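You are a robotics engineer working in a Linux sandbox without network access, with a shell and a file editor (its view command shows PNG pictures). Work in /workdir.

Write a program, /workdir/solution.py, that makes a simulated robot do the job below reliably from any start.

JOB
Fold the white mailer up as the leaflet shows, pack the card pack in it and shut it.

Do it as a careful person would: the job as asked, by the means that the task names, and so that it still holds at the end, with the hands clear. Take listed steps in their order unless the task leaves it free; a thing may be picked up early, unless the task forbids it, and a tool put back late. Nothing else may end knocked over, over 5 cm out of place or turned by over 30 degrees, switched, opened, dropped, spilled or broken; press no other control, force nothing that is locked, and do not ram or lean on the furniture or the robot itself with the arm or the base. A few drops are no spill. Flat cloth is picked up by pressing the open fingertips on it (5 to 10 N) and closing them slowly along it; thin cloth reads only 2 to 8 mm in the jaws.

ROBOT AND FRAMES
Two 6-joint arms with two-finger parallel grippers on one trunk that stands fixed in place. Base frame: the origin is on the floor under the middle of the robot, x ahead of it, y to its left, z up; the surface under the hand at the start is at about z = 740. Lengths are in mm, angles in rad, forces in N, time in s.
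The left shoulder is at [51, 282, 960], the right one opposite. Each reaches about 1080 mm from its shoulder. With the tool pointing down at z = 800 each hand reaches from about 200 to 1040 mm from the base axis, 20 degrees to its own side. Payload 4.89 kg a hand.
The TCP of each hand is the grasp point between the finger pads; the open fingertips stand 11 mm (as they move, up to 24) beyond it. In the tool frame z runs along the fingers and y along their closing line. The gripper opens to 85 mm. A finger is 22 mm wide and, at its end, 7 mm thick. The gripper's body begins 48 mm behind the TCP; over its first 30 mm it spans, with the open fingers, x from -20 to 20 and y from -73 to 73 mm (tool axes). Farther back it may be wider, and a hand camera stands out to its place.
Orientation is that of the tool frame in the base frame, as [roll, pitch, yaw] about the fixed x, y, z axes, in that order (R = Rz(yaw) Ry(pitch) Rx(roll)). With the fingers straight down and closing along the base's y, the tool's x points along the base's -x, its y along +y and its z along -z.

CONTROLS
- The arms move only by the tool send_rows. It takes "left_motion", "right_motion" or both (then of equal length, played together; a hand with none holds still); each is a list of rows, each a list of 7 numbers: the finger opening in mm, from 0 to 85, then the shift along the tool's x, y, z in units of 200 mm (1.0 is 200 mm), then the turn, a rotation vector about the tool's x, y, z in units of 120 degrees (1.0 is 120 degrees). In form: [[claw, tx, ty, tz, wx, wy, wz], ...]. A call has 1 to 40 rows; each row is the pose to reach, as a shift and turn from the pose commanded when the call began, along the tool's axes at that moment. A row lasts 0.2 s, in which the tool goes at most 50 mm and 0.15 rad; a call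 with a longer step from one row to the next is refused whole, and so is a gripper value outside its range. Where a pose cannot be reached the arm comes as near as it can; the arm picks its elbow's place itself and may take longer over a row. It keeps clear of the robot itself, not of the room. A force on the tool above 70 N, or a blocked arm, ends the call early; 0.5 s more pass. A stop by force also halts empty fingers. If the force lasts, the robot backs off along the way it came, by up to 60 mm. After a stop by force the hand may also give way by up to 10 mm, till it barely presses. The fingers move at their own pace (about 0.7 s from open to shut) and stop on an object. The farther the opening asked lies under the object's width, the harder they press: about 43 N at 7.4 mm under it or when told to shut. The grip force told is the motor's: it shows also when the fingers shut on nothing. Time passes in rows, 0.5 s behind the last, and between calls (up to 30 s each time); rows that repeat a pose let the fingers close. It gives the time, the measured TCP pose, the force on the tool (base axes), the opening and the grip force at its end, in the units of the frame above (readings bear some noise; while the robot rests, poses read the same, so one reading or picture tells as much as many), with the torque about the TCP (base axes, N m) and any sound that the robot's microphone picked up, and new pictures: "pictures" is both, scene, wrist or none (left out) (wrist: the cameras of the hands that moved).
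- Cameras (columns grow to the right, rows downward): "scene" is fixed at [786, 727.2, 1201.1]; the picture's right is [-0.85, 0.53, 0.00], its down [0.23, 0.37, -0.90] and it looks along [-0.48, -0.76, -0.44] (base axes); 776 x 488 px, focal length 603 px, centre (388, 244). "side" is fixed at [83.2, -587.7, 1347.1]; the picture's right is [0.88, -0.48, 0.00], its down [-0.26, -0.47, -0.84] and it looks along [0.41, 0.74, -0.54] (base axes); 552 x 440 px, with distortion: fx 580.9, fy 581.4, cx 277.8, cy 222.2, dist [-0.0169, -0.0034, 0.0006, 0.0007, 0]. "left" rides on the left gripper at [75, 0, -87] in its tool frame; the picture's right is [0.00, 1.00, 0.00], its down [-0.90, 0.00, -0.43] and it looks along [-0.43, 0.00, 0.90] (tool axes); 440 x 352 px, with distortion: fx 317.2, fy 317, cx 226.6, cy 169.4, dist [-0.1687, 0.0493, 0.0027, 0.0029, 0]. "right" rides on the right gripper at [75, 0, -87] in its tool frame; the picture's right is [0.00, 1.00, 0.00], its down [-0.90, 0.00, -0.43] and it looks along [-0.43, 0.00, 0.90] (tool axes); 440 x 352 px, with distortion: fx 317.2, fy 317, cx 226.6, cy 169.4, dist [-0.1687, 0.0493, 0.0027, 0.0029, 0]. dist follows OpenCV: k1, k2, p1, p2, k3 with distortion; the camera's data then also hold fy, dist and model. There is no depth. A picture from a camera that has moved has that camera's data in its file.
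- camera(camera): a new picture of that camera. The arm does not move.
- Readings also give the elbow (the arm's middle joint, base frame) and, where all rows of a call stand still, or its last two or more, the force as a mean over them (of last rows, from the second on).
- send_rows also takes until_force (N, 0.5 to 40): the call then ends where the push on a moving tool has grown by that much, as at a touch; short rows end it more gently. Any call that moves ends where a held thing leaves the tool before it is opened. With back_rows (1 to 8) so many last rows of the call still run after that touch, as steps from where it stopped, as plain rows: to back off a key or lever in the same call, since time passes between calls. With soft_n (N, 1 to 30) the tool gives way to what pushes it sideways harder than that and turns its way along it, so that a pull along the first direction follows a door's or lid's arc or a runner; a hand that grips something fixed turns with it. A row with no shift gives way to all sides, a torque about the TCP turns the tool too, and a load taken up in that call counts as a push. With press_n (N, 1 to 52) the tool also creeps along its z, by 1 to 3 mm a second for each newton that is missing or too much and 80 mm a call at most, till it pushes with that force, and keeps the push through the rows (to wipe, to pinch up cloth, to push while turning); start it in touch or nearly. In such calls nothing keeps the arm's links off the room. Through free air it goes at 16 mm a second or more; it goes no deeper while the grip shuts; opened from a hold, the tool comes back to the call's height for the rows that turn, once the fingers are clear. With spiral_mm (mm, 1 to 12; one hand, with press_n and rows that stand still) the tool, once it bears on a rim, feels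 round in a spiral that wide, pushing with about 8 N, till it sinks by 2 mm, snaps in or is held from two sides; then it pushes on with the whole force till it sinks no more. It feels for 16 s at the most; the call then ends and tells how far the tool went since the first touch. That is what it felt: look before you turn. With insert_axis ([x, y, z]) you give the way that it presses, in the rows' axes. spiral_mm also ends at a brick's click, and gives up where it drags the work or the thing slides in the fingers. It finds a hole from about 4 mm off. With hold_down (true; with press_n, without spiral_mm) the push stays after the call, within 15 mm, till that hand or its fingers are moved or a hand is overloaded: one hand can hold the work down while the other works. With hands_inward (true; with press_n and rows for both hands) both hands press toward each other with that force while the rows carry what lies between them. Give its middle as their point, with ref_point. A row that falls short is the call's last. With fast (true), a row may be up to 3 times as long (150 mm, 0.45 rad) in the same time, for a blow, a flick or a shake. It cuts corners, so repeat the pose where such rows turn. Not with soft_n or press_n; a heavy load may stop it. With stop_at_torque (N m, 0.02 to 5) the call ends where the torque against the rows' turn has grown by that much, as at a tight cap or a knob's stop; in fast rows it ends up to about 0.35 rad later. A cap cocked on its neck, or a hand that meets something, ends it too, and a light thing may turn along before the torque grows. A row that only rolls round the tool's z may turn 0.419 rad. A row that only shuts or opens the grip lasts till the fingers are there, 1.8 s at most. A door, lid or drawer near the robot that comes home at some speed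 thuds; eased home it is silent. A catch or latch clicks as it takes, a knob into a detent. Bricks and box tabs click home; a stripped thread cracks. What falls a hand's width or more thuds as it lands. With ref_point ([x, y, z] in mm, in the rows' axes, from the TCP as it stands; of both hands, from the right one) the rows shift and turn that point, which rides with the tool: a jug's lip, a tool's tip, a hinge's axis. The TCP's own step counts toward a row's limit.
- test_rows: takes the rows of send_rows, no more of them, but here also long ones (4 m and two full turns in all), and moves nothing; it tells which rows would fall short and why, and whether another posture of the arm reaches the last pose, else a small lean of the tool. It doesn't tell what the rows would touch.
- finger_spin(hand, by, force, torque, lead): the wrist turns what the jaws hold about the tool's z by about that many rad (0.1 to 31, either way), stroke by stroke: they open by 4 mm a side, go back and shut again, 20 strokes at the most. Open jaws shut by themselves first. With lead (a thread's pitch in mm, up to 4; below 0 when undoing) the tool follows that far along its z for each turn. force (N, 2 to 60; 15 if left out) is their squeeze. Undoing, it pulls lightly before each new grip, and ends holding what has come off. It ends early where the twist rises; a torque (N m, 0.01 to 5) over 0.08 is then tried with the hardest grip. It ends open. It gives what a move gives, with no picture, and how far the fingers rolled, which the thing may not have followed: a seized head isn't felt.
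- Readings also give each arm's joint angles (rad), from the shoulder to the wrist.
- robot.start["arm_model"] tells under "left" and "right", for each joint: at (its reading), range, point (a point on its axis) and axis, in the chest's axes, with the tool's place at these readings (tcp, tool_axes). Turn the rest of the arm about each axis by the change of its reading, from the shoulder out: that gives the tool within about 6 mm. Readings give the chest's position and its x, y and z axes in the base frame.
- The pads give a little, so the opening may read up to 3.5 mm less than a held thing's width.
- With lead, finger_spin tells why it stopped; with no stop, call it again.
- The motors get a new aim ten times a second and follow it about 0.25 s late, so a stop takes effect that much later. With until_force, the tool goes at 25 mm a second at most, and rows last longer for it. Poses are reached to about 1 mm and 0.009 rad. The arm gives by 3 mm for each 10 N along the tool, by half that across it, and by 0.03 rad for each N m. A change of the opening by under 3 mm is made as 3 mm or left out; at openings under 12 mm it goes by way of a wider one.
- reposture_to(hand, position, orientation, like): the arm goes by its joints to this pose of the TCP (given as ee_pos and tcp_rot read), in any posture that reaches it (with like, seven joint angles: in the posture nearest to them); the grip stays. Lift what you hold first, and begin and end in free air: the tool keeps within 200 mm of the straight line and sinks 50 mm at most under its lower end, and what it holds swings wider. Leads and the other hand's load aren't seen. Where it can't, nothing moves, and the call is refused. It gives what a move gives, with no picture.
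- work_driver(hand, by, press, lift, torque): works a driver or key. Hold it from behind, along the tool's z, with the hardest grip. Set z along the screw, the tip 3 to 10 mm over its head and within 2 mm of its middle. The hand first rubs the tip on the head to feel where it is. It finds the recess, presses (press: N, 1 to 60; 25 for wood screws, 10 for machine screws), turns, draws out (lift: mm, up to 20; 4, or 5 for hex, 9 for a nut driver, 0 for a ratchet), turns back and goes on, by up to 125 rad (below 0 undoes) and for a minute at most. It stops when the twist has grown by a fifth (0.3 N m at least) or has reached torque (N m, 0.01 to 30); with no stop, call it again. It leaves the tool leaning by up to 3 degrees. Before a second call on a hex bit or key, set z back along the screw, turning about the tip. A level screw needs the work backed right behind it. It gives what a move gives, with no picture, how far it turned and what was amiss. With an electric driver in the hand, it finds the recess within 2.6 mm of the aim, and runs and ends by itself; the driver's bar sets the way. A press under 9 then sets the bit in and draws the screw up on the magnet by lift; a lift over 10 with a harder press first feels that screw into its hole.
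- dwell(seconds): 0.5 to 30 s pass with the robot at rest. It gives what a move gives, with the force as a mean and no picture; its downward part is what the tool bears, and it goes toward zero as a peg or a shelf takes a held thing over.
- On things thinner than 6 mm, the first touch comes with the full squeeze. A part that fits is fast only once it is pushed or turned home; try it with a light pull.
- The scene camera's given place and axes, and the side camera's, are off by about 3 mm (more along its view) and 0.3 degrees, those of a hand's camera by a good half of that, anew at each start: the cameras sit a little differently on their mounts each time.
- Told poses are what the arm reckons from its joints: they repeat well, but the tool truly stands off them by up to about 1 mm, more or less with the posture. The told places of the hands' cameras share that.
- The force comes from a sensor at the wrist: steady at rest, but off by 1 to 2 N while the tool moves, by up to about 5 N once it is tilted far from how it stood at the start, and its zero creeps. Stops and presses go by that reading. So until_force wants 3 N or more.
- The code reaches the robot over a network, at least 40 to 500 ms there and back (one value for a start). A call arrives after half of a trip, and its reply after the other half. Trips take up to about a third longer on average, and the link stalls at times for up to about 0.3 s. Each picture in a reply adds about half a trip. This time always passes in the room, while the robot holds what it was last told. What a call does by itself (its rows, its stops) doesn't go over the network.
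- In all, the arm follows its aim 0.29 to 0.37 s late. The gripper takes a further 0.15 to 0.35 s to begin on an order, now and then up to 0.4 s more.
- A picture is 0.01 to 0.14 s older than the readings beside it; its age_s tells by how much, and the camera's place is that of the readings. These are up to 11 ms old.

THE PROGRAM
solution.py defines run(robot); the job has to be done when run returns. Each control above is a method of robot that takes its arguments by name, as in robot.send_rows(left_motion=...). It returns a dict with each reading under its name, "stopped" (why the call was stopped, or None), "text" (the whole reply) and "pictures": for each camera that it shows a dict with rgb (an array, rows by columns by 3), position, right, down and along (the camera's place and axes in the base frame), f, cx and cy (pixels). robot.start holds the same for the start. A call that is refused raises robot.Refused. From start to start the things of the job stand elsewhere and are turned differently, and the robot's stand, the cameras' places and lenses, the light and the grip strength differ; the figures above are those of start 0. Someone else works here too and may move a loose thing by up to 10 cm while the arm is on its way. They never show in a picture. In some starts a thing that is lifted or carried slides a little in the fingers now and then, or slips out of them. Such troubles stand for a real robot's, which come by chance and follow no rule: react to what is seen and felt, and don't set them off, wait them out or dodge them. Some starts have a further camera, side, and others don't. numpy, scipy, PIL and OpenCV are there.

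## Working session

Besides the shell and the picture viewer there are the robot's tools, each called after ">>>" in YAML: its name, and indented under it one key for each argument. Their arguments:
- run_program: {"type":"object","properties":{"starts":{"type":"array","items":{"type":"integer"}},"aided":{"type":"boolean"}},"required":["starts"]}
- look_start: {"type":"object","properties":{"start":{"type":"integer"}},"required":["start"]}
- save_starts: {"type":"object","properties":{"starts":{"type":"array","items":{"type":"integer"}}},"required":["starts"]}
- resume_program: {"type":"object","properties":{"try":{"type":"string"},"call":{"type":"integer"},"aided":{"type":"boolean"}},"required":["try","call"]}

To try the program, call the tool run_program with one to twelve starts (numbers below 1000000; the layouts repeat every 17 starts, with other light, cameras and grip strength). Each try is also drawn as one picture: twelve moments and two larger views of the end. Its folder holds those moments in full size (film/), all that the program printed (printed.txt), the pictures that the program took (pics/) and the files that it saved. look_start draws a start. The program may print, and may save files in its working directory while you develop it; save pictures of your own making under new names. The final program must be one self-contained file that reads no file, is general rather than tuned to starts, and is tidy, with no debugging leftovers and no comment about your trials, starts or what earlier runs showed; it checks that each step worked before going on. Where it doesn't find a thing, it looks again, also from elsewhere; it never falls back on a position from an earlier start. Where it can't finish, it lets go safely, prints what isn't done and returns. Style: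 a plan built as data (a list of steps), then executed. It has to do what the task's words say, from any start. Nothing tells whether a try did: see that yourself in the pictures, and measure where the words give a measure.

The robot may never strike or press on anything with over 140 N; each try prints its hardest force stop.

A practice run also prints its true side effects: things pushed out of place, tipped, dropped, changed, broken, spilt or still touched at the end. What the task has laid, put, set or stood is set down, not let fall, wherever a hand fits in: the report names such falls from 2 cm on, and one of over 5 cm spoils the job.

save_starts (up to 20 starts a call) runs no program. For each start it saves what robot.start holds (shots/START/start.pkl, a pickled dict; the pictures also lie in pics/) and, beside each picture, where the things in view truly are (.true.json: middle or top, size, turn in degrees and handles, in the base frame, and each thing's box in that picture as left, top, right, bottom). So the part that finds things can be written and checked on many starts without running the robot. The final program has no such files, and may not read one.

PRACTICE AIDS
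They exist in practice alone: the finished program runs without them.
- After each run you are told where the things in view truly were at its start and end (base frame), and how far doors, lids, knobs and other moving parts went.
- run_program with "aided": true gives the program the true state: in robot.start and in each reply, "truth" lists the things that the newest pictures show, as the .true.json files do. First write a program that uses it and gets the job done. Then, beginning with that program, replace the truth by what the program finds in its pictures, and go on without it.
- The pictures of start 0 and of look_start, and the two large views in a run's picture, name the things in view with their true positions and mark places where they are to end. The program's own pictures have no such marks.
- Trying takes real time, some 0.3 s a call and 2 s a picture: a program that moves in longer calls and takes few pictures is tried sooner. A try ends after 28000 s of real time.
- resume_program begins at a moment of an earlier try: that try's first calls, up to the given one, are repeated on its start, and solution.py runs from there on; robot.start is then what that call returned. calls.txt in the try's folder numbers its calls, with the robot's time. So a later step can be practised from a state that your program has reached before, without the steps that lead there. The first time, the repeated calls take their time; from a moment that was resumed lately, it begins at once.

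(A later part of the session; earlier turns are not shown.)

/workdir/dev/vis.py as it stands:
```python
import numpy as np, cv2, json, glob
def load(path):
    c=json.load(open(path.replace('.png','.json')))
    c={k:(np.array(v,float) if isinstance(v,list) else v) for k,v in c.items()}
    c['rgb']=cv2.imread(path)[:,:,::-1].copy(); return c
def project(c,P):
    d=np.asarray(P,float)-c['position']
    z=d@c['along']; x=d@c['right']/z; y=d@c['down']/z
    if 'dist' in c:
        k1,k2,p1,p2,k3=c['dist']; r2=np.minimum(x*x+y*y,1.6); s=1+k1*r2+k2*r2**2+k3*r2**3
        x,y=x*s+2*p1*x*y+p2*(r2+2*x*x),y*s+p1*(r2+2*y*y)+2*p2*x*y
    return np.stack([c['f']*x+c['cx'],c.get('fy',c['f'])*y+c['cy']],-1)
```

>>> run_program:
  starts: [13]
  aided: true

```text
start 13: the program ran to its end; ended at 419 s after 96 calls; force stops 0; side effects: card mailer is still touched; card mailer back is still touched; picture: runs/015_start13/film.png
truly, at the start (base frame, mm): white mailer middle [439.0, 173.0, 741.0], turned -93.0 degrees; card pack middle [502.0, -143.0, 752.0], turned -71.0 degrees; white mailer inside top [443.0, 173.0, 742.0], turned -93.0 degrees; white mailer right lid wing middle [584.0, 71.0, 741.0], turned to 0.0 degrees (shut 90.0, open 0.0); white mailer right back ear middle [506.0, 64.0, 741.0], turned to 0.0 degrees (shut 90.0, open 0.0); white mailer right inner wall middle [431.0, 13.0, 741.0], turned to 0.0 degrees (shut 90.0, open 0.0); white mailer left inner wall middle [447.0, 333.0, 741.0], turned to 0.0 degrees (shut 90.0, open 0.0); white mailer right wall top middle [432.0, 38.0, 741.0], turned to -0.0 degrees (shut 90.0, open 0.0); white mailer left wall top middle [446.0, 308.0, 741.0], turned to -0.0 degrees (shut 90.0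, open 0.0); white mailer left back ear middle [517.0, 274.0, 741.0], turned to 0.0 degrees (shut 90.0, open 0.0); white mailer right outer wall middle [433.0, 64.0, 741.0], turned to -0.0 degrees (shut 90.0, open 0.0); mailer leaflet middle [818.0, 147.0, 873.0], turned -109.0 degrees; white mailer tuck flap middle [657.0, 162.0, 741.0], turned to -0.0 degrees (shut 90.0, open 0.0); white mailer left outer wall middle [444.0, 282.0, 741.0], turned to -0.0 degrees (shut 90.0, open 0.0); white mailer lid middle [586.0, 166.0, 741.0], turned to -0.0 degrees (shut 90.0, open 0.0); white mailer left lid wing middle [593.0, 260.0, 741.0], turned to 0.0 degrees (shut 90.0, open 0.0)
truly, at the end (base frame, mm): white mailer middle [441.0, 175.0, 741.0], turned -93.0 degrees; card pack middle [502.0, -143.0, 752.0], turned -71.0 degrees; white mailer inside top [445.0, 174.0, 742.0], turned -93.0 degrees; white mailer left back ear middle [519.0, 276.0, 741.0], turned to 0.5 degrees (shut 90.0, open 0.0); white mailer back wall middle [515.0, 171.0, 741.0], turned to 0.1 degrees (shut 90.0, open 0.0); white mailer front wall middle [378.0, 178.0, 761.0], turned to 59.4 degrees (shut 90.0, open 0.0); white mailer right outer wall middle [435.0, 65.0, 741.0], turned to 0.1 degrees (shut 90.0, open 0.0); white mailer left lid wing middle [595.0, 261.0, 741.0], turned to 0.5 degrees (shut 90.0, open 0.0); white mailer left outer wall middle [446.0, 284.0, 741.0], turned to 0.2 degrees (shut 90.0, open 0.0); white mailer right front ear middle [370.0, 73.0, 759.0], turned to -7.7 degrees (shut 90.0, open 0.0); white mailer lid middle [588.0, 167.0, 741.0], turned to 0.1 degrees (shut 90.0, open 0.0); white mailer right wall top middle [433.0, 40.0, 741.0], turned to -0.0 degrees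 (shut 90.0, open 0.0); white mailer left wall top middle [448.0, 310.0, 741.0], turned to -0.0 degrees (shut 90.0, open 0.0); white mailer right back ear middle [508.0, 66.0, 741.0], turned to 0.2 degrees (shut 90.0, open 0.0); white mailer left inner wall middle [449.0, 335.0, 741.0], turned to -0.0 degrees (shut 90.0, open 0.0); white mailer right inner wall middle [432.0, 14.0, 741.0], turned to -0.0 degrees (shut 90.0, open 0.0)
truly, parts that move: white mailer right lid wing turns from 90 (shut) to 0 (open) degrees: 0 at the start, 0 to 0 on the way, 0 at the end; white mailer right back ear turns from 90 (shut) to 0 (open) degrees: 0 at the start, 0 to 0.2 on the way, 0.2 at the end; white mailer right inner wall turns from 90 (shut) to 0 (open) degrees: 0 at the start, 0 to 0 on the way, -0 at the end; white mailer left inner wall turns from 90 (shut) to 0 (open) degrees: 0 at the start, 0 to 0 on the way, -0 at the end; white mailer right wall top turns from 90 (shut) to 0 (open) degrees: -0 at the start, -0 to -0 on the way, -0 at the end; white mailer left wall top turns from 90 (shut) to 0 (open) degrees: -0 at the start, -0 to -0 on the way, -0 at the end; white mailer left back ear turns from 90 (shut) to 0 (open) degrees: 0 at the start, 0 to 0.5 on the way, 0.5 at the end; white mailer right outer wall turns from 90 (shut) to 0 (open) degrees: -0 at the start, -0 to 0.1 on the way, 0.1 at the end
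 F [-0.4, -1.1, -0.3] w 0.0
hold None [-3.9, -0.1, 33.3] []
[-112.87382735  -35.37936249   -0.39992091]
40 16.4 F=35 | [440.0, 173.0, 741.0] -92.0 t [-92.5 -35.6  26.3] [-7.9, -2.7, 2.6]
free 19.6 F=14 | [440.0, 173.0, 741.0] -92.0 t [-107.   -35.1   41.6] [0.1, -0.1, 0.7]
zero 26.1 F=14 | [440.0, 173.0, 741.0] -92.0 t [-120.   -34.4    0.5] [0.0, -0.9, 0.8]
60 31.1 F=59 | [441.0, 173.0, 741.0] -92.0 t [-84.6 -34.4  28.4] [-3.4, -0.1, 1.9]
90 34.9 F=90 | [441.0, 173.0, 741.0] -92.0 t [-61.3 -34.   35.2] [-2.8, -1.1, -0.3]
free 40.0 F=47 | [441.0, 173.0, 741.0] -92.0 t [-116.7  -34.3   17.2] [0.3, -0.9, -0.1]
hold None [-4.9, -1.0, 35.4] []
120 for 0 51.4 F=118 B=1 | [441.0, 173.0, 742.0] -9 [-44.  -34.5  31.5] [-3.2, -0.4, 0.4]
free 57.6 F=64 | [441.0, 173.0, 741.0] -92.0 t [-116.5  -33.9   17.1] [-0.1, -0.3, 0.3]
120 for 30 94.7 F=119 | [441.0, 173.0, 741.0] -92.0  [-43.5 -34.3  31.1] [-1.8, -0.3, 1.1]
free 101.0 F=70 | [441.0, 174.0, 741.0] -92.0 t [-116.5  -34.1   17.3] [-0.1, -1.0, 0.4]
120 for 60 168.8 F=118 | [442.0, 174.0, 741.0] -92.0  [-43.3 -34.3  31.4] [-2.0, -1.2, 1.3]
free 175.0 F=70 | [442.0, 174.0, 741.0] -92.0 t [-116.5  -34.2   16.9] [-0.3, -0.3, -0.4]
120 for 120 304.4 F=117 | [442.0, 174.0, 741.0] -92.0  [-43.3 -34.2  31.3] [-0.8, -0.6, 1.1]
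free 310.7 F=70 | [443.0, 174.0, 741.0] -92.0 t [-116.6  -34.4   17.1] [0.6, -1.3, 0.2]
150 318.1 F=144 lfe=-13 rfe=-13 | [443.0, 174. [-30.9 -34.2  21. ] [-3.5, -2.1, 4.8]
free 326.4 F=82 lfe=-2 rfe=-2 | [443.0, 174.0,  [-117.3  -34.8   16.8] [0.4, -1.5, 0.4]
165 334.5 F=154 lfe=-40 rfe=-40 | [443.0, 174. [-28.6 -34.6  16.1] [-1.8, -0.9, 6.0]
free 342.6 F=90 lfe=-31 rfe=-31 | [443.0, 174.0 [-117.3  -34.9   16.5] [0.4, -1.3, 0.3]
175 351.1 F=163 lfe=-74 rfe=-74 | [443.0, 174. [-26.7 -34.6  10.4] [-4.0, -2.4, 13.8]
free 359.5 F=96 lfe=-40 rfe=-40 | [443.0, 174.0 [-117.6  -34.4   17.1] [0.1, -1.2, 0.5]
30s 392.0 F=96 lfe=-40 rfe=-40 | [443.0, 174.0 [-117.6  -34.4   17.1] [-0.1, -1.2, 0.8]
rev -50 398.5 F=66 B=4 lfe=-42 rfe=-39 | [442.0, 1 [-42.7 -34.2  25.3] [14.2, -3.4, 8.1]
free 402.0 F=79 rfe=-39 | [442.0, 174.0, 742.0] [ -4.5 -34.9  20. ] [-0.7, -2.0, 0.6]
rev -60 406.6 F=41 lfe=-4 rfe=-4 | [440.0, 175.0,  [-59.4 -34.9  19.8] [0.2, -1.1, 2.0]
free 409.9 F=70 rfe=-13 | [441.0, 175.0, 741.0] [ -3.9 -35.   19.7] [-0.1, -1.4, 0.4]
rev -70 414.8 F=31 lfe=-2 rfe=-2 | [441.0, 175.0,  [-69.5 -34.3  20.1] [0.6, -1.4, 0.9]
free 418.6 F=59 rfe=-8 | [441.0, 175.0, 741.0]  [ -4.4 -35.1  19.9] [-0.1, -0.8, 0.5]
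```

```bash
cd /workdir; head -12 runs/015_start13/printed.txt | cut -c1-200
```

```text
 t 4.8 | l err [-0.4 -0.1 -0.2] F [0.3, 0.2, 1.4] w 35.9 | r err [-0.1  0.2  0.1] F [-0.4, -1.1, -0.3] w 0.0
hold None [-3.9, -0.1, 33.3] []
[-112.87382735  -35.37936249   -0.39992091]
40 16.4 F=35 | [440.0, 173.0, 741.0] -92.0 t [-92.5 -35.6  26.3] [-7.9, -2.7, 2.6]
free 19.6 F=14 | [440.0, 173.0, 741.0] -92.0 t [-107.   -35.1   41.6] [0.1, -0.1, 0.7]
zero 26.1 F=14 | [440.0, 173.0, 741.0] -92.0 t [-120.   -34.4    0.5] [0.0, -0.9, 0.8]
60 31.1 F=59 | [441.0, 173.0, 741.0] -92.0 t [-84.6 -34.4  28.4] [-3.4, -0.1, 1.9]
90 34.9 F=90 | [441.0, 173.0, 741.0] -92.0 t [-61.3 -34.   35.2] [-2.8, -1.1, -0.3]
free 40.0 F=47 | [441.0, 173.0, 741.0] -92.0 t [-116.7  -34.3   17.2] [0.3, -0.9, -0.1]
hold None [-4.9, -1.0, 35.4] []
120 for 0 51.4 F=118 B=1 | [441.0, 173.0, 742.0] -9 [-44.  -34.5  31.5] [-3.2, -0.4, 0.4]
free 57.6 F=64 | [441.0, 173.0, 741.0] -92.0 t [-116.5  -33.9   17.1] [-0.1, -0.3, 0.3]
```

```bash
cd /workdir
MUJOCO_GL=osmesa python3 -c "
import mujoco
m=mujoco.MjModel.from_xml_string('<mujoco><worldbody><geom size=\"1\"/></worldbody></mujoco>'); r=mujoco.Renderer(m); print('osmesa ok')" 2>&1 | tail -1; MUJOCO_GL=egl python3 -c "
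import mujoco
m=mujoco.MjModel.from_xml_string('<mujoco><worldbody><geom size=\"1\"/></worldbody></mujoco>'); r=mujoco.Renderer(m); print('egl ok')" 2>&1 | tail -1
python3 - <<'E'
import sys; sys.path.insert(0,'dev')
from vis import *
import itertools
def line(im,c,a,b,col):
    P=np.linspace(a,b,30); d=(P-c['position'])@c['along']; px=project(c,P[d>50])
    if len(px)>1: cv2.polylines(im,[np.round(px*2).astype(np.int32)],False,col,1)
ims=[]
for s,cam in ((0,'scene'),(2,'scene'),(8,'side'),(6,'side')):
    c=load(f'shots/{s}/pics/000_{cam}.png'); im=cv2.resize((255*(c['rgb']/255.)**0.6).astype(np.uint8),None,fx=2,fy=2)
    lo,hi=[-60,-540,737],[170,540,797]
    C=list(itertools.product(*zip(lo,hi)))
    for a,b in itertools.combinations(C,2):
        if sum(x!=y for x,y in zip(a,b))==1: line(im,c,a,b,(255,0,0))
    T={t['name']:t for t in json.load(open(f'shots/{s}/pics/000_{cam}.true.json'))['things']}
    L=T['mailer leaflet']; a=np.radians(L['yaw']+90); u=np.array([np.cos(a),np.sin(a),0]); v=np.array([-u[1],u[0],0]); m=np.array(L['centre'])
    Q=[m-96.5*u+210*v-[0,0,132],m-96.5*u-210*v-[0,0,132],m+96.5*u-210*v+[0,0,132],m+96.5*u+210*v+[0,0,132]]
    for i in range(4): line(im,c,Q[i],Q[(i+1)%4],(0,255,0))
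    line(im,c,[200,-800,740],[200,800,740],(255,255,0))
    ims.append(im)
cv2.imwrite('tmp/a.png',cv2.resize(np.vstack([np.hstack([ims[0][:880],ims[2]]),np.hstack([ims[1][:880],ims[3]])]),None,fx=.7,fy=.7,interpolation=cv2.INTER_AREA)[:,:,::-1])
E
```

```text
AttributeError: 'NoneType' object has no attribute 'glGetError'
AttributeError: 'NoneType' object has no attribute 'eglQueryString'Traceback (most recent call last):
  File "<stdin>", line 15, in <module>
KeyError: 'mailer leaflet'
```

View /workdir/tmp/a.png

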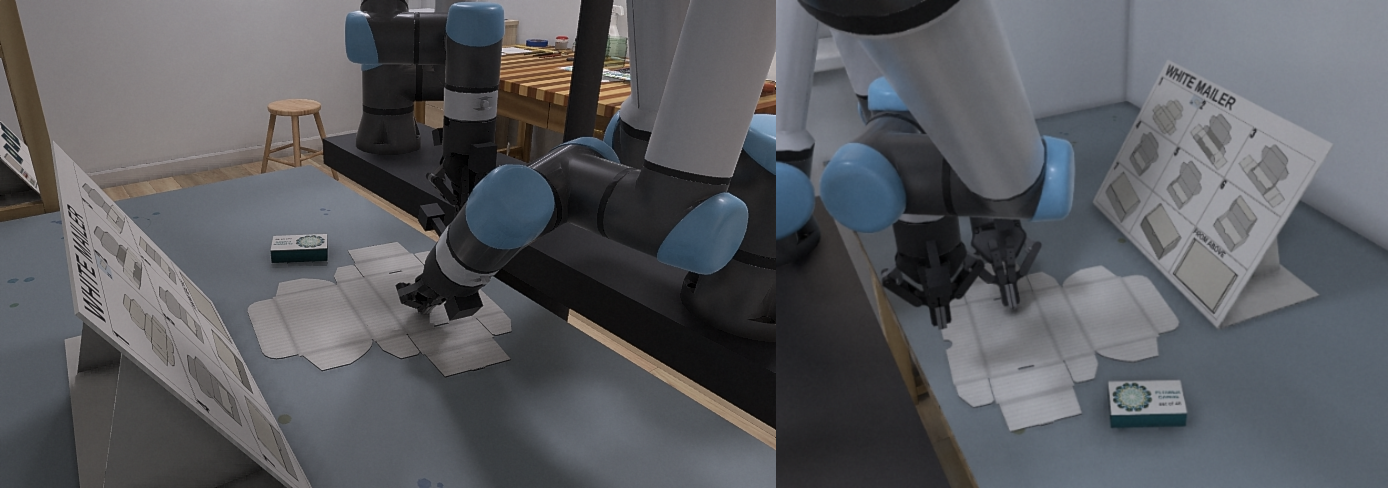

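```bash
cd /workdir; ls; cat dev/lib0.py; ls runs dev tmp
```

```text
dev
pics
runs
shots
solution.py
start0
tmp
import numpy as np, cv2, pickle, time
from scipy.spatial.transform import Rotation as Rot

HANDS=('left','right')
def rot(axis,deg):
    a=np.array(axis,float); return Rot.from_rotvec(a/np.linalg.norm(a)*np.radians(deg)).as_matrix()
X,Y,Z=np.eye(3)
DOWN=np.diag([-1.,1.,-1.])
class Arms:
    def __init__(s,robot):
        s.r=robot; s.last=robot.start; s.cmd={}; s.grip={}
        for h in HANDS:
            s.cmd[h]=s.meas(h); s.grip[h]=min(85.,max(0.,s.last[h+'_width']))
    def meas(s,h):
        return np.array(s.last[h+'_ee_pos'],float),Rot.from_euler('xyz',s.last[h+'_tcp_rot']).as_matrix()
    def dense(s,h,way,v,w):
        p,R=s.cmd[h]; out=[]
        for q,Q,g in way:
            q=np.array(q,float); rv=Rot.from_matrix(R.T@Q).as_rotvec()
            n=max(1,int(np.ceil(max(np.linalg.norm(q-p)/v,np.linalg.norm(rv)/w))))
            for i in range(1,n+1): out.append((p+(q-p)*i/n,R@Rot.from_rotvec(rv*i/n).as_matrix(),g))
            p,R=q,Q
        return out
    def rows(s,h,poses):
        p0,R0=s.cmd[h]
        return [[float(g)]+list(map(float,R0.T@(p-p0)/200))+list(map(float,Rot.from_matrix(R0.T@R).as_rotvec()/(2*np.pi/3))) for p,R,g in poses]
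    def go(s,v=40,w=0.13,pictures=None,opts={},**ways):
        D={h:s.dense(h,way,v,w) for h,way in ways.items()}
        n=max(map(len,D.values()))
        for h in D: D[h]+= [D[h][-1]]*(n-len(D[h]))
        for i in range(0,n,40):
            kw={h+'_motion':s.rows(h,D[h][i:i+40]) for h in D}
            if pictures and i+40>=n: kw['pictures']=pictures
            s.last=s.r.send_rows(**kw,**opts)
            for h in D:
                p,R,g=D[h][i:i+40][-1]; s.cmd[h]=(p,R); s.grip[h]=g
            for l in s.last['text'].split('\n'):
                if 'out of reach' in l or 'sound' in l or 'click' in l: print('!!',l)
                for h in D:
                    if l.startswith(h+' hand out of reach'): s.cmd[h]=s.meas(h)
            if s.last['stopped'] and 'held thing left' in s.last['stopped']:
                import re
                k=int(re.search(r'row (\d+)',s.last['stopped']).group(1))
                for h in D: s.cmd[h]=s.meas(h)
                return s.go(v=v,w=w,pictures=pictures,opts=opts,**{h:D[h][i+k-1:] for h in D})
            if s.last['stopped']:
                if 'as much as was asked' not in s.last['stopped']: print('STOPPED',s.last['stopped'])
                for h in D: s.cmd[h]=s.meas(h)
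                break
        return s.last
    def show(s,tag=''):
        L=s.last
        print(tag,'t',L['t'],*[f"| {h[0]} err {np.round(s.meas(h)[0]-s.cmd[h][0],1)} F {L[h+'_contact_force']} w {L[h+'_width']}" for h in HANDS])

def unit(a): a=np.array(a,float); return a/np.linalg.norm(a)
def ext(g): return float(np.interp(g,[0,20,40,55,70,85],[24.2,24.1,22.7,20.3,16.6,11.2]))
def tool(cam,lean=(0,0,0),deg=0):
    """camera towards cam (horizontal), hand leaning by deg towards lean"""
    x=unit(cam); z=np.array([0,0,-1.]); R=np.column_stack([x,np.cross(z,x),z])
    return rot(np.cross(Z,unit(lean)),deg)@R if deg else R
class Blank:
    def __init__(s,c,yaw): s.c=np.array([c[0],c[1],740.]); s.R=rot(Z,yaw); s.yaw=yaw
    def P(s,p): return s.c+s.R@np.array(p,float)
    def w(s,tip,R,g,ref=(0,0,0)):
        Rw=s.R@R; return (s.P(tip)-Rw@(np.array([0,0,ext(g)])+ref),Rw,g)
    def tip(s,A,h):
        p,R=A.meas(h); return s.R.T@(p+R@[0,0,ext(A.last[h+'_width'])]-s.c)
def truth(r): return {t['name'].replace('white mailer ',''):t for t in r.get('truth',[])} if isinstance(r.get('truth',[]),list) else {t['name'].replace('white mailer ',''):t for t in r['truth']['things']}
def blank_from(r):
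    T=truth(r); c=np.array(T['white mailer']['centre'])
    yaw=T['white mailer']['yaw']+90
    if 'tuck flap' in T and abs(T['tuck flap']['centre'][2]-741)<2:
        d=np.array(T['tuck flap']['handles'][0])-c; yaw=np.degrees(np.arctan2(d[1],d[0]))
    return Blank(c,yaw)
SHORT={'front wall':'F','back wall':'B','lid':'Lid','tuck flap':'T','left lid wing':'lW','right lid wing':'rW','left front ear':'lfe','right front ear':'rfe','left back ear':'lbe','right back ear':'rbe','left outer wall':'lO','right outer wall':'rO','left wall top':'lT','right wall top':'rT','left inner wall':'lI','right inner wall':'rI'}
def angles(r):
    T=truth(r); m=T.get('white mailer',{})
    return ' '.join(f"{SHORT[n]}={T[n]['now']:.0f}" for n in SHORT if n in T and abs(T[n]['now'])>=1)+f" | {m.get('centre')} {m.get('yaw')} tilt {m.get('tilt')} unseen {[SHORT[n] for n in SHORT if n not in T]}"
U,V=X,Y
def hold(A,h,n,axis=None):
    p,R=A.cmd[h]; g=A.grip[h]
    kw={h+'_motion':[[g,0,0,0,0,0,0]]*8}
    A.last=A.r.send_rows(**kw,press_n=n,hold_down=True,insert_axis=[float(x) for x in R.T@(-Z if axis is None else axis)]); A.cmd[h]=A.meas(h)
    print('hold',A.last['stopped'],A.last[h+'_contact_force'],[l for l in A.last['text'].split('\n') if ':' not in l or not l.split(':')[1].strip()[0] in '[0123456789'])
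dev:
lib0.py
vis.py

runs:
002_start0
003_start0
004_start0
005_start0
006_start13
007_start13
008_start13
009_start13
010_start13
011_start13
012_start13
013_start13
014_start13
015_start13

tmp:
a.png
all_scene.png
all_side.png
b.png
```

View /workdir/start0/pics/000_scene.png

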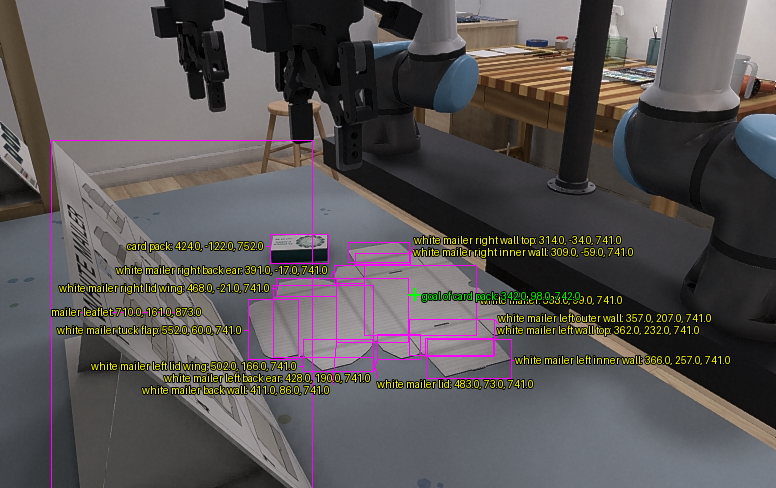

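View /workdir/start0/pics/000_side.png

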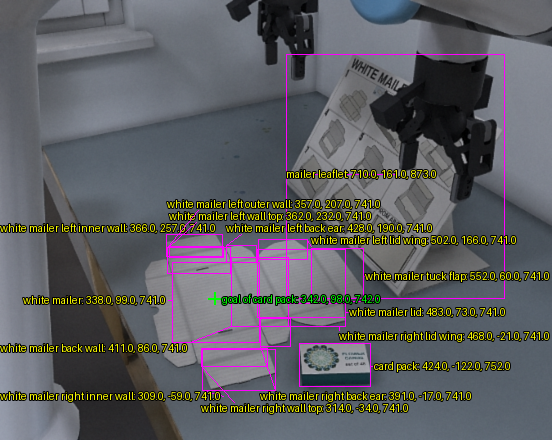

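```bash
cd /workdir; cat dev/vis.py; cat shots/13/pics/000_side.true.json | head -c 6000; ls shots/13/pics; ls runs/015_start13 runs/015_start13/*; cat solution.py | tail -60
```

```text
import numpy as np, cv2, json, glob
def load(path):
    c=json.load(open(path.replace('.png','.json')))
    c={k:(np.array(v,float) if isinstance(v,list) else v) for k,v in c.items()}
    c['rgb']=cv2.imread(path)[:,:,::-1].copy(); return c
def project(c,P):
    d=np.asarray(P,float)-c['position']
    z=d@c['along']; x=d@c['right']/z; y=d@c['down']/z
    if 'dist' in c:
        k1,k2,p1,p2,k3=c['dist']; r2=np.minimum(x*x+y*y,1.6); s=1+k1*r2+k2*r2**2+k3*r2**3
        x,y=x*s+2*p1*x*y+p2*(r2+2*x*x),y*s+p1*(r2+2*y*y)+2*p2*x*y
    return np.stack([c['f']*x+c['cx'],c.get('fy',c['f'])*y+c['cy']],-1)
{"time_s": 0.0, "things": [{"name": "white mailer", "centre": [439.0, 173.0, 741.0], "size": [171.0, 102.0, 2.0], "yaw": -93.0, "tilt": 0, "foot_top_z": [740.0, 742.0], "box": [185, 254, 299, 342]}, {"name": "card pack", "centre": [502.0, -143.0, 752.0], "size": [92.0, 56.0, 24.0], "yaw": -71.0, "tilt": 0, "foot_top_z": [740.0, 764.0], "box": [399, 317, 460, 362]}, {"name": "white mailer inside", "top": [443.0, 173.0, 742.0], "size": [132.0, 76.0], "yaw": -93.0}, {"name": "white mailer right lid wing", "centre": [584.0, 71.0, 741.0], "handles": [[594.0, 57.0, 741.0]], "moves": "turns", "axis": [-1.0, 0.05, 0.0], "pivot": [582.0, 88.0, 741.0], "now": 0.0, "shut_open": [90.0, 0.0], "box": [308, 236, 347, 274]}, {"name": "white mailer right back ear", "centre": [506.0, 64.0, 741.0], "handles": [[501.0, 47.0, 741.0]], "moves": "turns", "axis": [-1.0, 0.05, 0.0], "pivot": [509.0, 86.0, 741.0], "now": 0.0, "shut_open": [90.0, 0.0], "box": [298, 275, 329, 304]}, {"name": "white mailer right inner wall",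 "centre": [431.0, 13.0, 741.0], "handles": [[430.0, -3.0, 741.0]], "moves": "turns", "axis": [-1.0, 0.05, 0.0], "pivot": [432.0, 36.0, 741.0], "now": 0.0, "shut_open": [90.0, 0.0], "box": [297, 309, 347, 366]}, {"name": "white mailer left inner wall", "centre": [447.0, 333.0, 741.0], "handles": [[448.0, 349.0, 741.0]], "moves": "turns", "axis": [1.0, -0.05, 0.0], "pivot": [446.0, 311.0, 741.0], "now": 0.0, "shut_open": [90.0, 0.0], "box": [144, 235, 194, 282]}, {"name": "white mailer right wall top", "centre": [432.0, 38.0, 741.0], "moves": "turns", "axis": [-1.0, 0.05, 0.0], "pivot": [432.0, 40.0, 741.0], "now": -0.0, "shut_open": [90.0, 0.0], "box": [295, 308, 325, 355]}, {"name": "white mailer left wall top", "centre": [446.0, 308.0, 741.0], "moves": "turns", "axis": [1.0, -0.05, 0.0], "pivot": [446.0, 306.0, 741.0], "now": -0.0, "shut_open": [90.0, 0.0], "box": [162, 244, 196, 283]}, {"name": "white mailer left back ear", "centre": [517.0, 274.0, 741.0], "handles": [[514.0, 292.0, 741.0]], "moves": "turns", "axis": [1.0, -0.05, 0.0], "pivot": [518.0, 253.0, 741.0], "now": 0.0, "shut_open": [90.0, 0.0], "box": [200, 233, 232, 253]}, {"name": "white mailer right outer wall", "centre": [433.0, 64.0, 741.0], "moves": "turns", "axis": [-1.0, 0.05, 0.0], "pivot": [434.0, 87.0, 741.0], "now": -0.0, "shut_open": [90.0, 0.0], "box": [270, 294, 323, 355]}, {"name": "mailer leaflet", "centre": [818.0, 147.0, 873.0], "size": [420.0, 193.0, 265.0], "yaw": -109.0, "tilt": 0, "foot_top_z": [740.0, 1005.0], "box": [241, -3, 450, 244]}, {"name": "white mailer tuck flap", "centre": [657.0, 162.0, 741.0], "handles": [[669.0, 161.0, 741.0]], "moves": "turns", "axis": [-0.05, -1.0, 0.0], "pivot": [636.0, 163.0, 741.0], "now": -0.0, "shut_open": [90.0, 0.0], "box": [265, 193, 336, 233]},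 {"name": "white mailer left outer wall", "centre": [444.0, 282.0, 741.0], "moves": "turns", "axis": [1.0, -0.05, 0.0], "pivot": [443.0, 259.0, 741.0], "now": -0.0, "shut_open": [90.0, 0.0], "box": [163, 243, 218, 296]}, {"name": "white mailer lid", "centre": [586.0, 166.0, 741.0], "moves": "turns", "axis": [-0.05, -1.0, 0.0], "pivot": [537.0, 168.0, 741.0], "now": -0.0, "shut_open": [90.0, 0.0], "box": [235, 203, 333, 273]}, {"name": "white mailer left lid wing", "centre": [593.0, 260.0, 741.0], "handles": [[605.0, 273.0, 741.0]], "moves": "turns", "axis": [1.0, -0.05, 0.0], "pivot": [590.0, 243.0, 741.0], "now": 0.0, "shut_open": [90.0, 0.0], "box": [230, 201, 261, 237]}]}000_left.json
000_left.png
000_left.true.json
000_right.json
000_right.png
000_right.true.json
000_scene.json
000_scene.png
000_scene.true.json
000_side.json
000_side.png
000_side.true.json
runs/015_start13/calls.txt
runs/015_start13/film.png
runs/015_start13/printed.txt
runs/015_start13/solution.py

runs/015_start13:
calls.txt
film
film.png
pics
printed.txt
solution.py

runs/015_start13/film:
00_0s.png
01_15s.png
02_30s.png
03_40s.png
04_51s.png
05_93s.png
06_136s.png
07_180s.png
08_241s.png
09_303s.png
10_390s.png
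11_419s.png

runs/015_start13/pics:
000_left.json
000_left.png
000_right.json
000_right.png
000_scene.json
000_scene.png
000_side.json
000_side.png
008_side.json
008_side.png
011_side.json
011_side.png
015_side.json
015_side.png
019_side.json
019_side.png
023_side.json
023_side.png
027_side.json
027_side.png
035_side.json
035_side.png
039_side.json
039_side.png
045_side.json
045_side.png
049_side.json
049_side.png
057_side.json
057_side.png
060_side.json
060_side.png
072_side.json
072_side.png
075_side.json
075_side.png
078_side.json
078_side.png
082_side.json
082_side.png
085_side.json
085_side.png
088_side.json
088_side.png
092_side.json
092_side.png
095_side.json
095_side.png
099_side.json
099_side.png
103_side.json
103_side.png
106_side.json
106_side.png
109_side.json
109_side.png
112_side.json
112_side.png
116_side.json
116_side.png
119_side.json
119_side.png
class Blank:
    def __init__(s,c,yaw): s.c=np.array([c[0],c[1],740.]); s.R=rot(Z,yaw); s.yaw=yaw
    def P(s,p): return s.c+s.R@np.array(p,float)
    def w(s,tip,R,g,ref=(0,0,0)):
        Rw=s.R@R; return (s.P(tip)-Rw@(np.array([0,0,ext(g)])+ref),Rw,g)
    def tip(s,A,h):
        p,R=A.meas(h); return s.R.T@(p+R@[0,0,ext(A.last[h+'_width'])]-s.c)
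def truth(r): return {t['name'].replace('white mailer ',''):t for t in r.get('truth',[])} if isinstance(r.get('truth',[]),list) else {t['name'].replace('white mailer ',''):t for t in r['truth']['things']}
def blank_from(r):
    T=truth(r); c=np.array(T['white mailer']['centre'])
    yaw=T['white mailer']['yaw']+90
    if 'tuck flap' in T and abs(T['tuck flap']['centre'][2]-741)<2:
        d=np.array(T['tuck flap']['handles'][0])-c; yaw=np.degrees(np.arctan2(d[1],d[0]))
    return Blank(c,yaw)
SHORT={'front wall':'F','back wall':'B','lid':'Lid','tuck flap':'T','left lid wing':'lW','right lid wing':'rW','left front ear':'lfe','right front ear':'rfe','left back ear':'lbe','right back ear':'rbe','left outer wall':'lO','right outer wall':'rO','left wall top':'lT','right wall top':'rT','left inner wall':'lI','right inner wall':'rI'}
def angles(r):
    T=truth(r); m=T.get('white mailer',{})
    return ' '.join(f"{SHORT[n]}={T[n]['now']:.0f}" for n in SHORT if n in T and abs(T[n]['now'])>=1)+f" | {m.get('centre')} {m.get('yaw')} tilt {m.get('tilt')} unseen {[SHORT[n] for n in SHORT if n not in T]}"
U,V=X,Y
def hold(A,h,n,axis=None):
    p,R=A.cmd[h]; g=A.grip[h]
    kw={h+'_motion':[[g,0,0,0,0,0,0]]*8}
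    A.last=A.r.send_rows(**kw,press_n=n,hold_down=True,insert_axis=[float(x) for x in R.T@(-Z if axis is None else axis)]); A.cmd[h]=A.meas(h)
    print('hold',A.last['stopped'],A.last[h+'_contact_force'],[l for l in A.last['text'].split('\n') if ':' not in l or not l.split(':')[1].strip()[0] in '[0123456789'])
def run(robot):
    A=Arms(robot); B=blank_from(robot.start)
    RL=tool(-V,V,35); RR=tool(-V); v=-35
    A.go(left=[B.w([22,40,150],RL,36),B.w([22,40,12],RL,36)],right=[B.w([-110,-200,200],RR,0),B.w([-112,v,100],RR,0),B.w([-112,v,6],RR,0)]); A.show()
    hold(A,'left',35)
    A.go(right=[B.w([-112,v,-3],RR,0)],v=2,opts=dict(until_force=4)); t=B.tip(A,'right'); print(t)
    z0=t[2]+0.2
    def P(a,r,dz=0,du=0): return B.w([du-51-6.5-r*np.cos(np.radians(a)),v,dz+z0+r*np.sin(np.radians(a))],RR,0)
    def look(tag):
        r=robot.camera(camera='side'); f=robot.dwell(seconds=0.6); print(tag,f['t'],angles(r)[:36],B.tip(A,'right').round(1),f['right_contact_force']); return truth(r)['front wall']['now']
    A.go(right=[P(0,42)],v=2)
    A.go(right=[P(a,42) for a in range(0,41,4)],v=4); look(40)
    A.go(right=[P(40,65)],v=8); assert look('free')>10
    RR=tool(-U)
    def Q(a,r,dz=0,du=0): return B.w([du-51-11-r*np.cos(np.radians(a)),v,max(0.5,dz+z0+r*np.sin(np.radians(a)))],RR,0)
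    A.go(right=[Q(40,80,0,-10),Q(10,60,-15)])
    def up(a,a0=10): return [Q(b,47,-12,2.5 if b<50 else 1) for b in range(a0,min(a,80)+1,5)]+[Q(b,35,1) for b in range(90,a+1,5)]
    def down(a): return [(p+B.R@[-5,0,0],R,g) for p,R,g in up(a,35)[::-1]]+[Q(30,65,-15)]
    look('zero')
    A.go(right=up(60),v=8); assert look(60)>40
    A.go(right=up(90,60),v=8); look(90)
    A.go(right=down(90),v=20); look('free')
    A.go(left=[B.w([22,40,40],RL,36),B.w([72,45,40],RL,36),B.w([72,45,12],RL,36)]); hold(A,'left',35)
    for T in (0,1,2,4):
        A.go(right=up(120,35),v=12)
        for i in range(T): robot.dwell(seconds=30)
        look(f'120 for {30*T}')
        A.go(right=down(120),v=20); look('free')
    for a in (150,165,175):
        A.go(right=up(a,35),v=12); look(a)
        A.go(right=down(a),v=20); look('free')
    robot.dwell(seconds=30); look('30s')
    A.go(right=[Q(30,65,40),B.w([-5,v,70],RR,0),B.w([-5,v,20],RR,0)])
    for u in (-50,-60,-70):
        A.go(right=[B.w([u,v,20],RR,0)],v=6); look(f'rev {u}')
        A.go(right=[B.w([-5,v,20],RR,0)],v=15); look('free')
```

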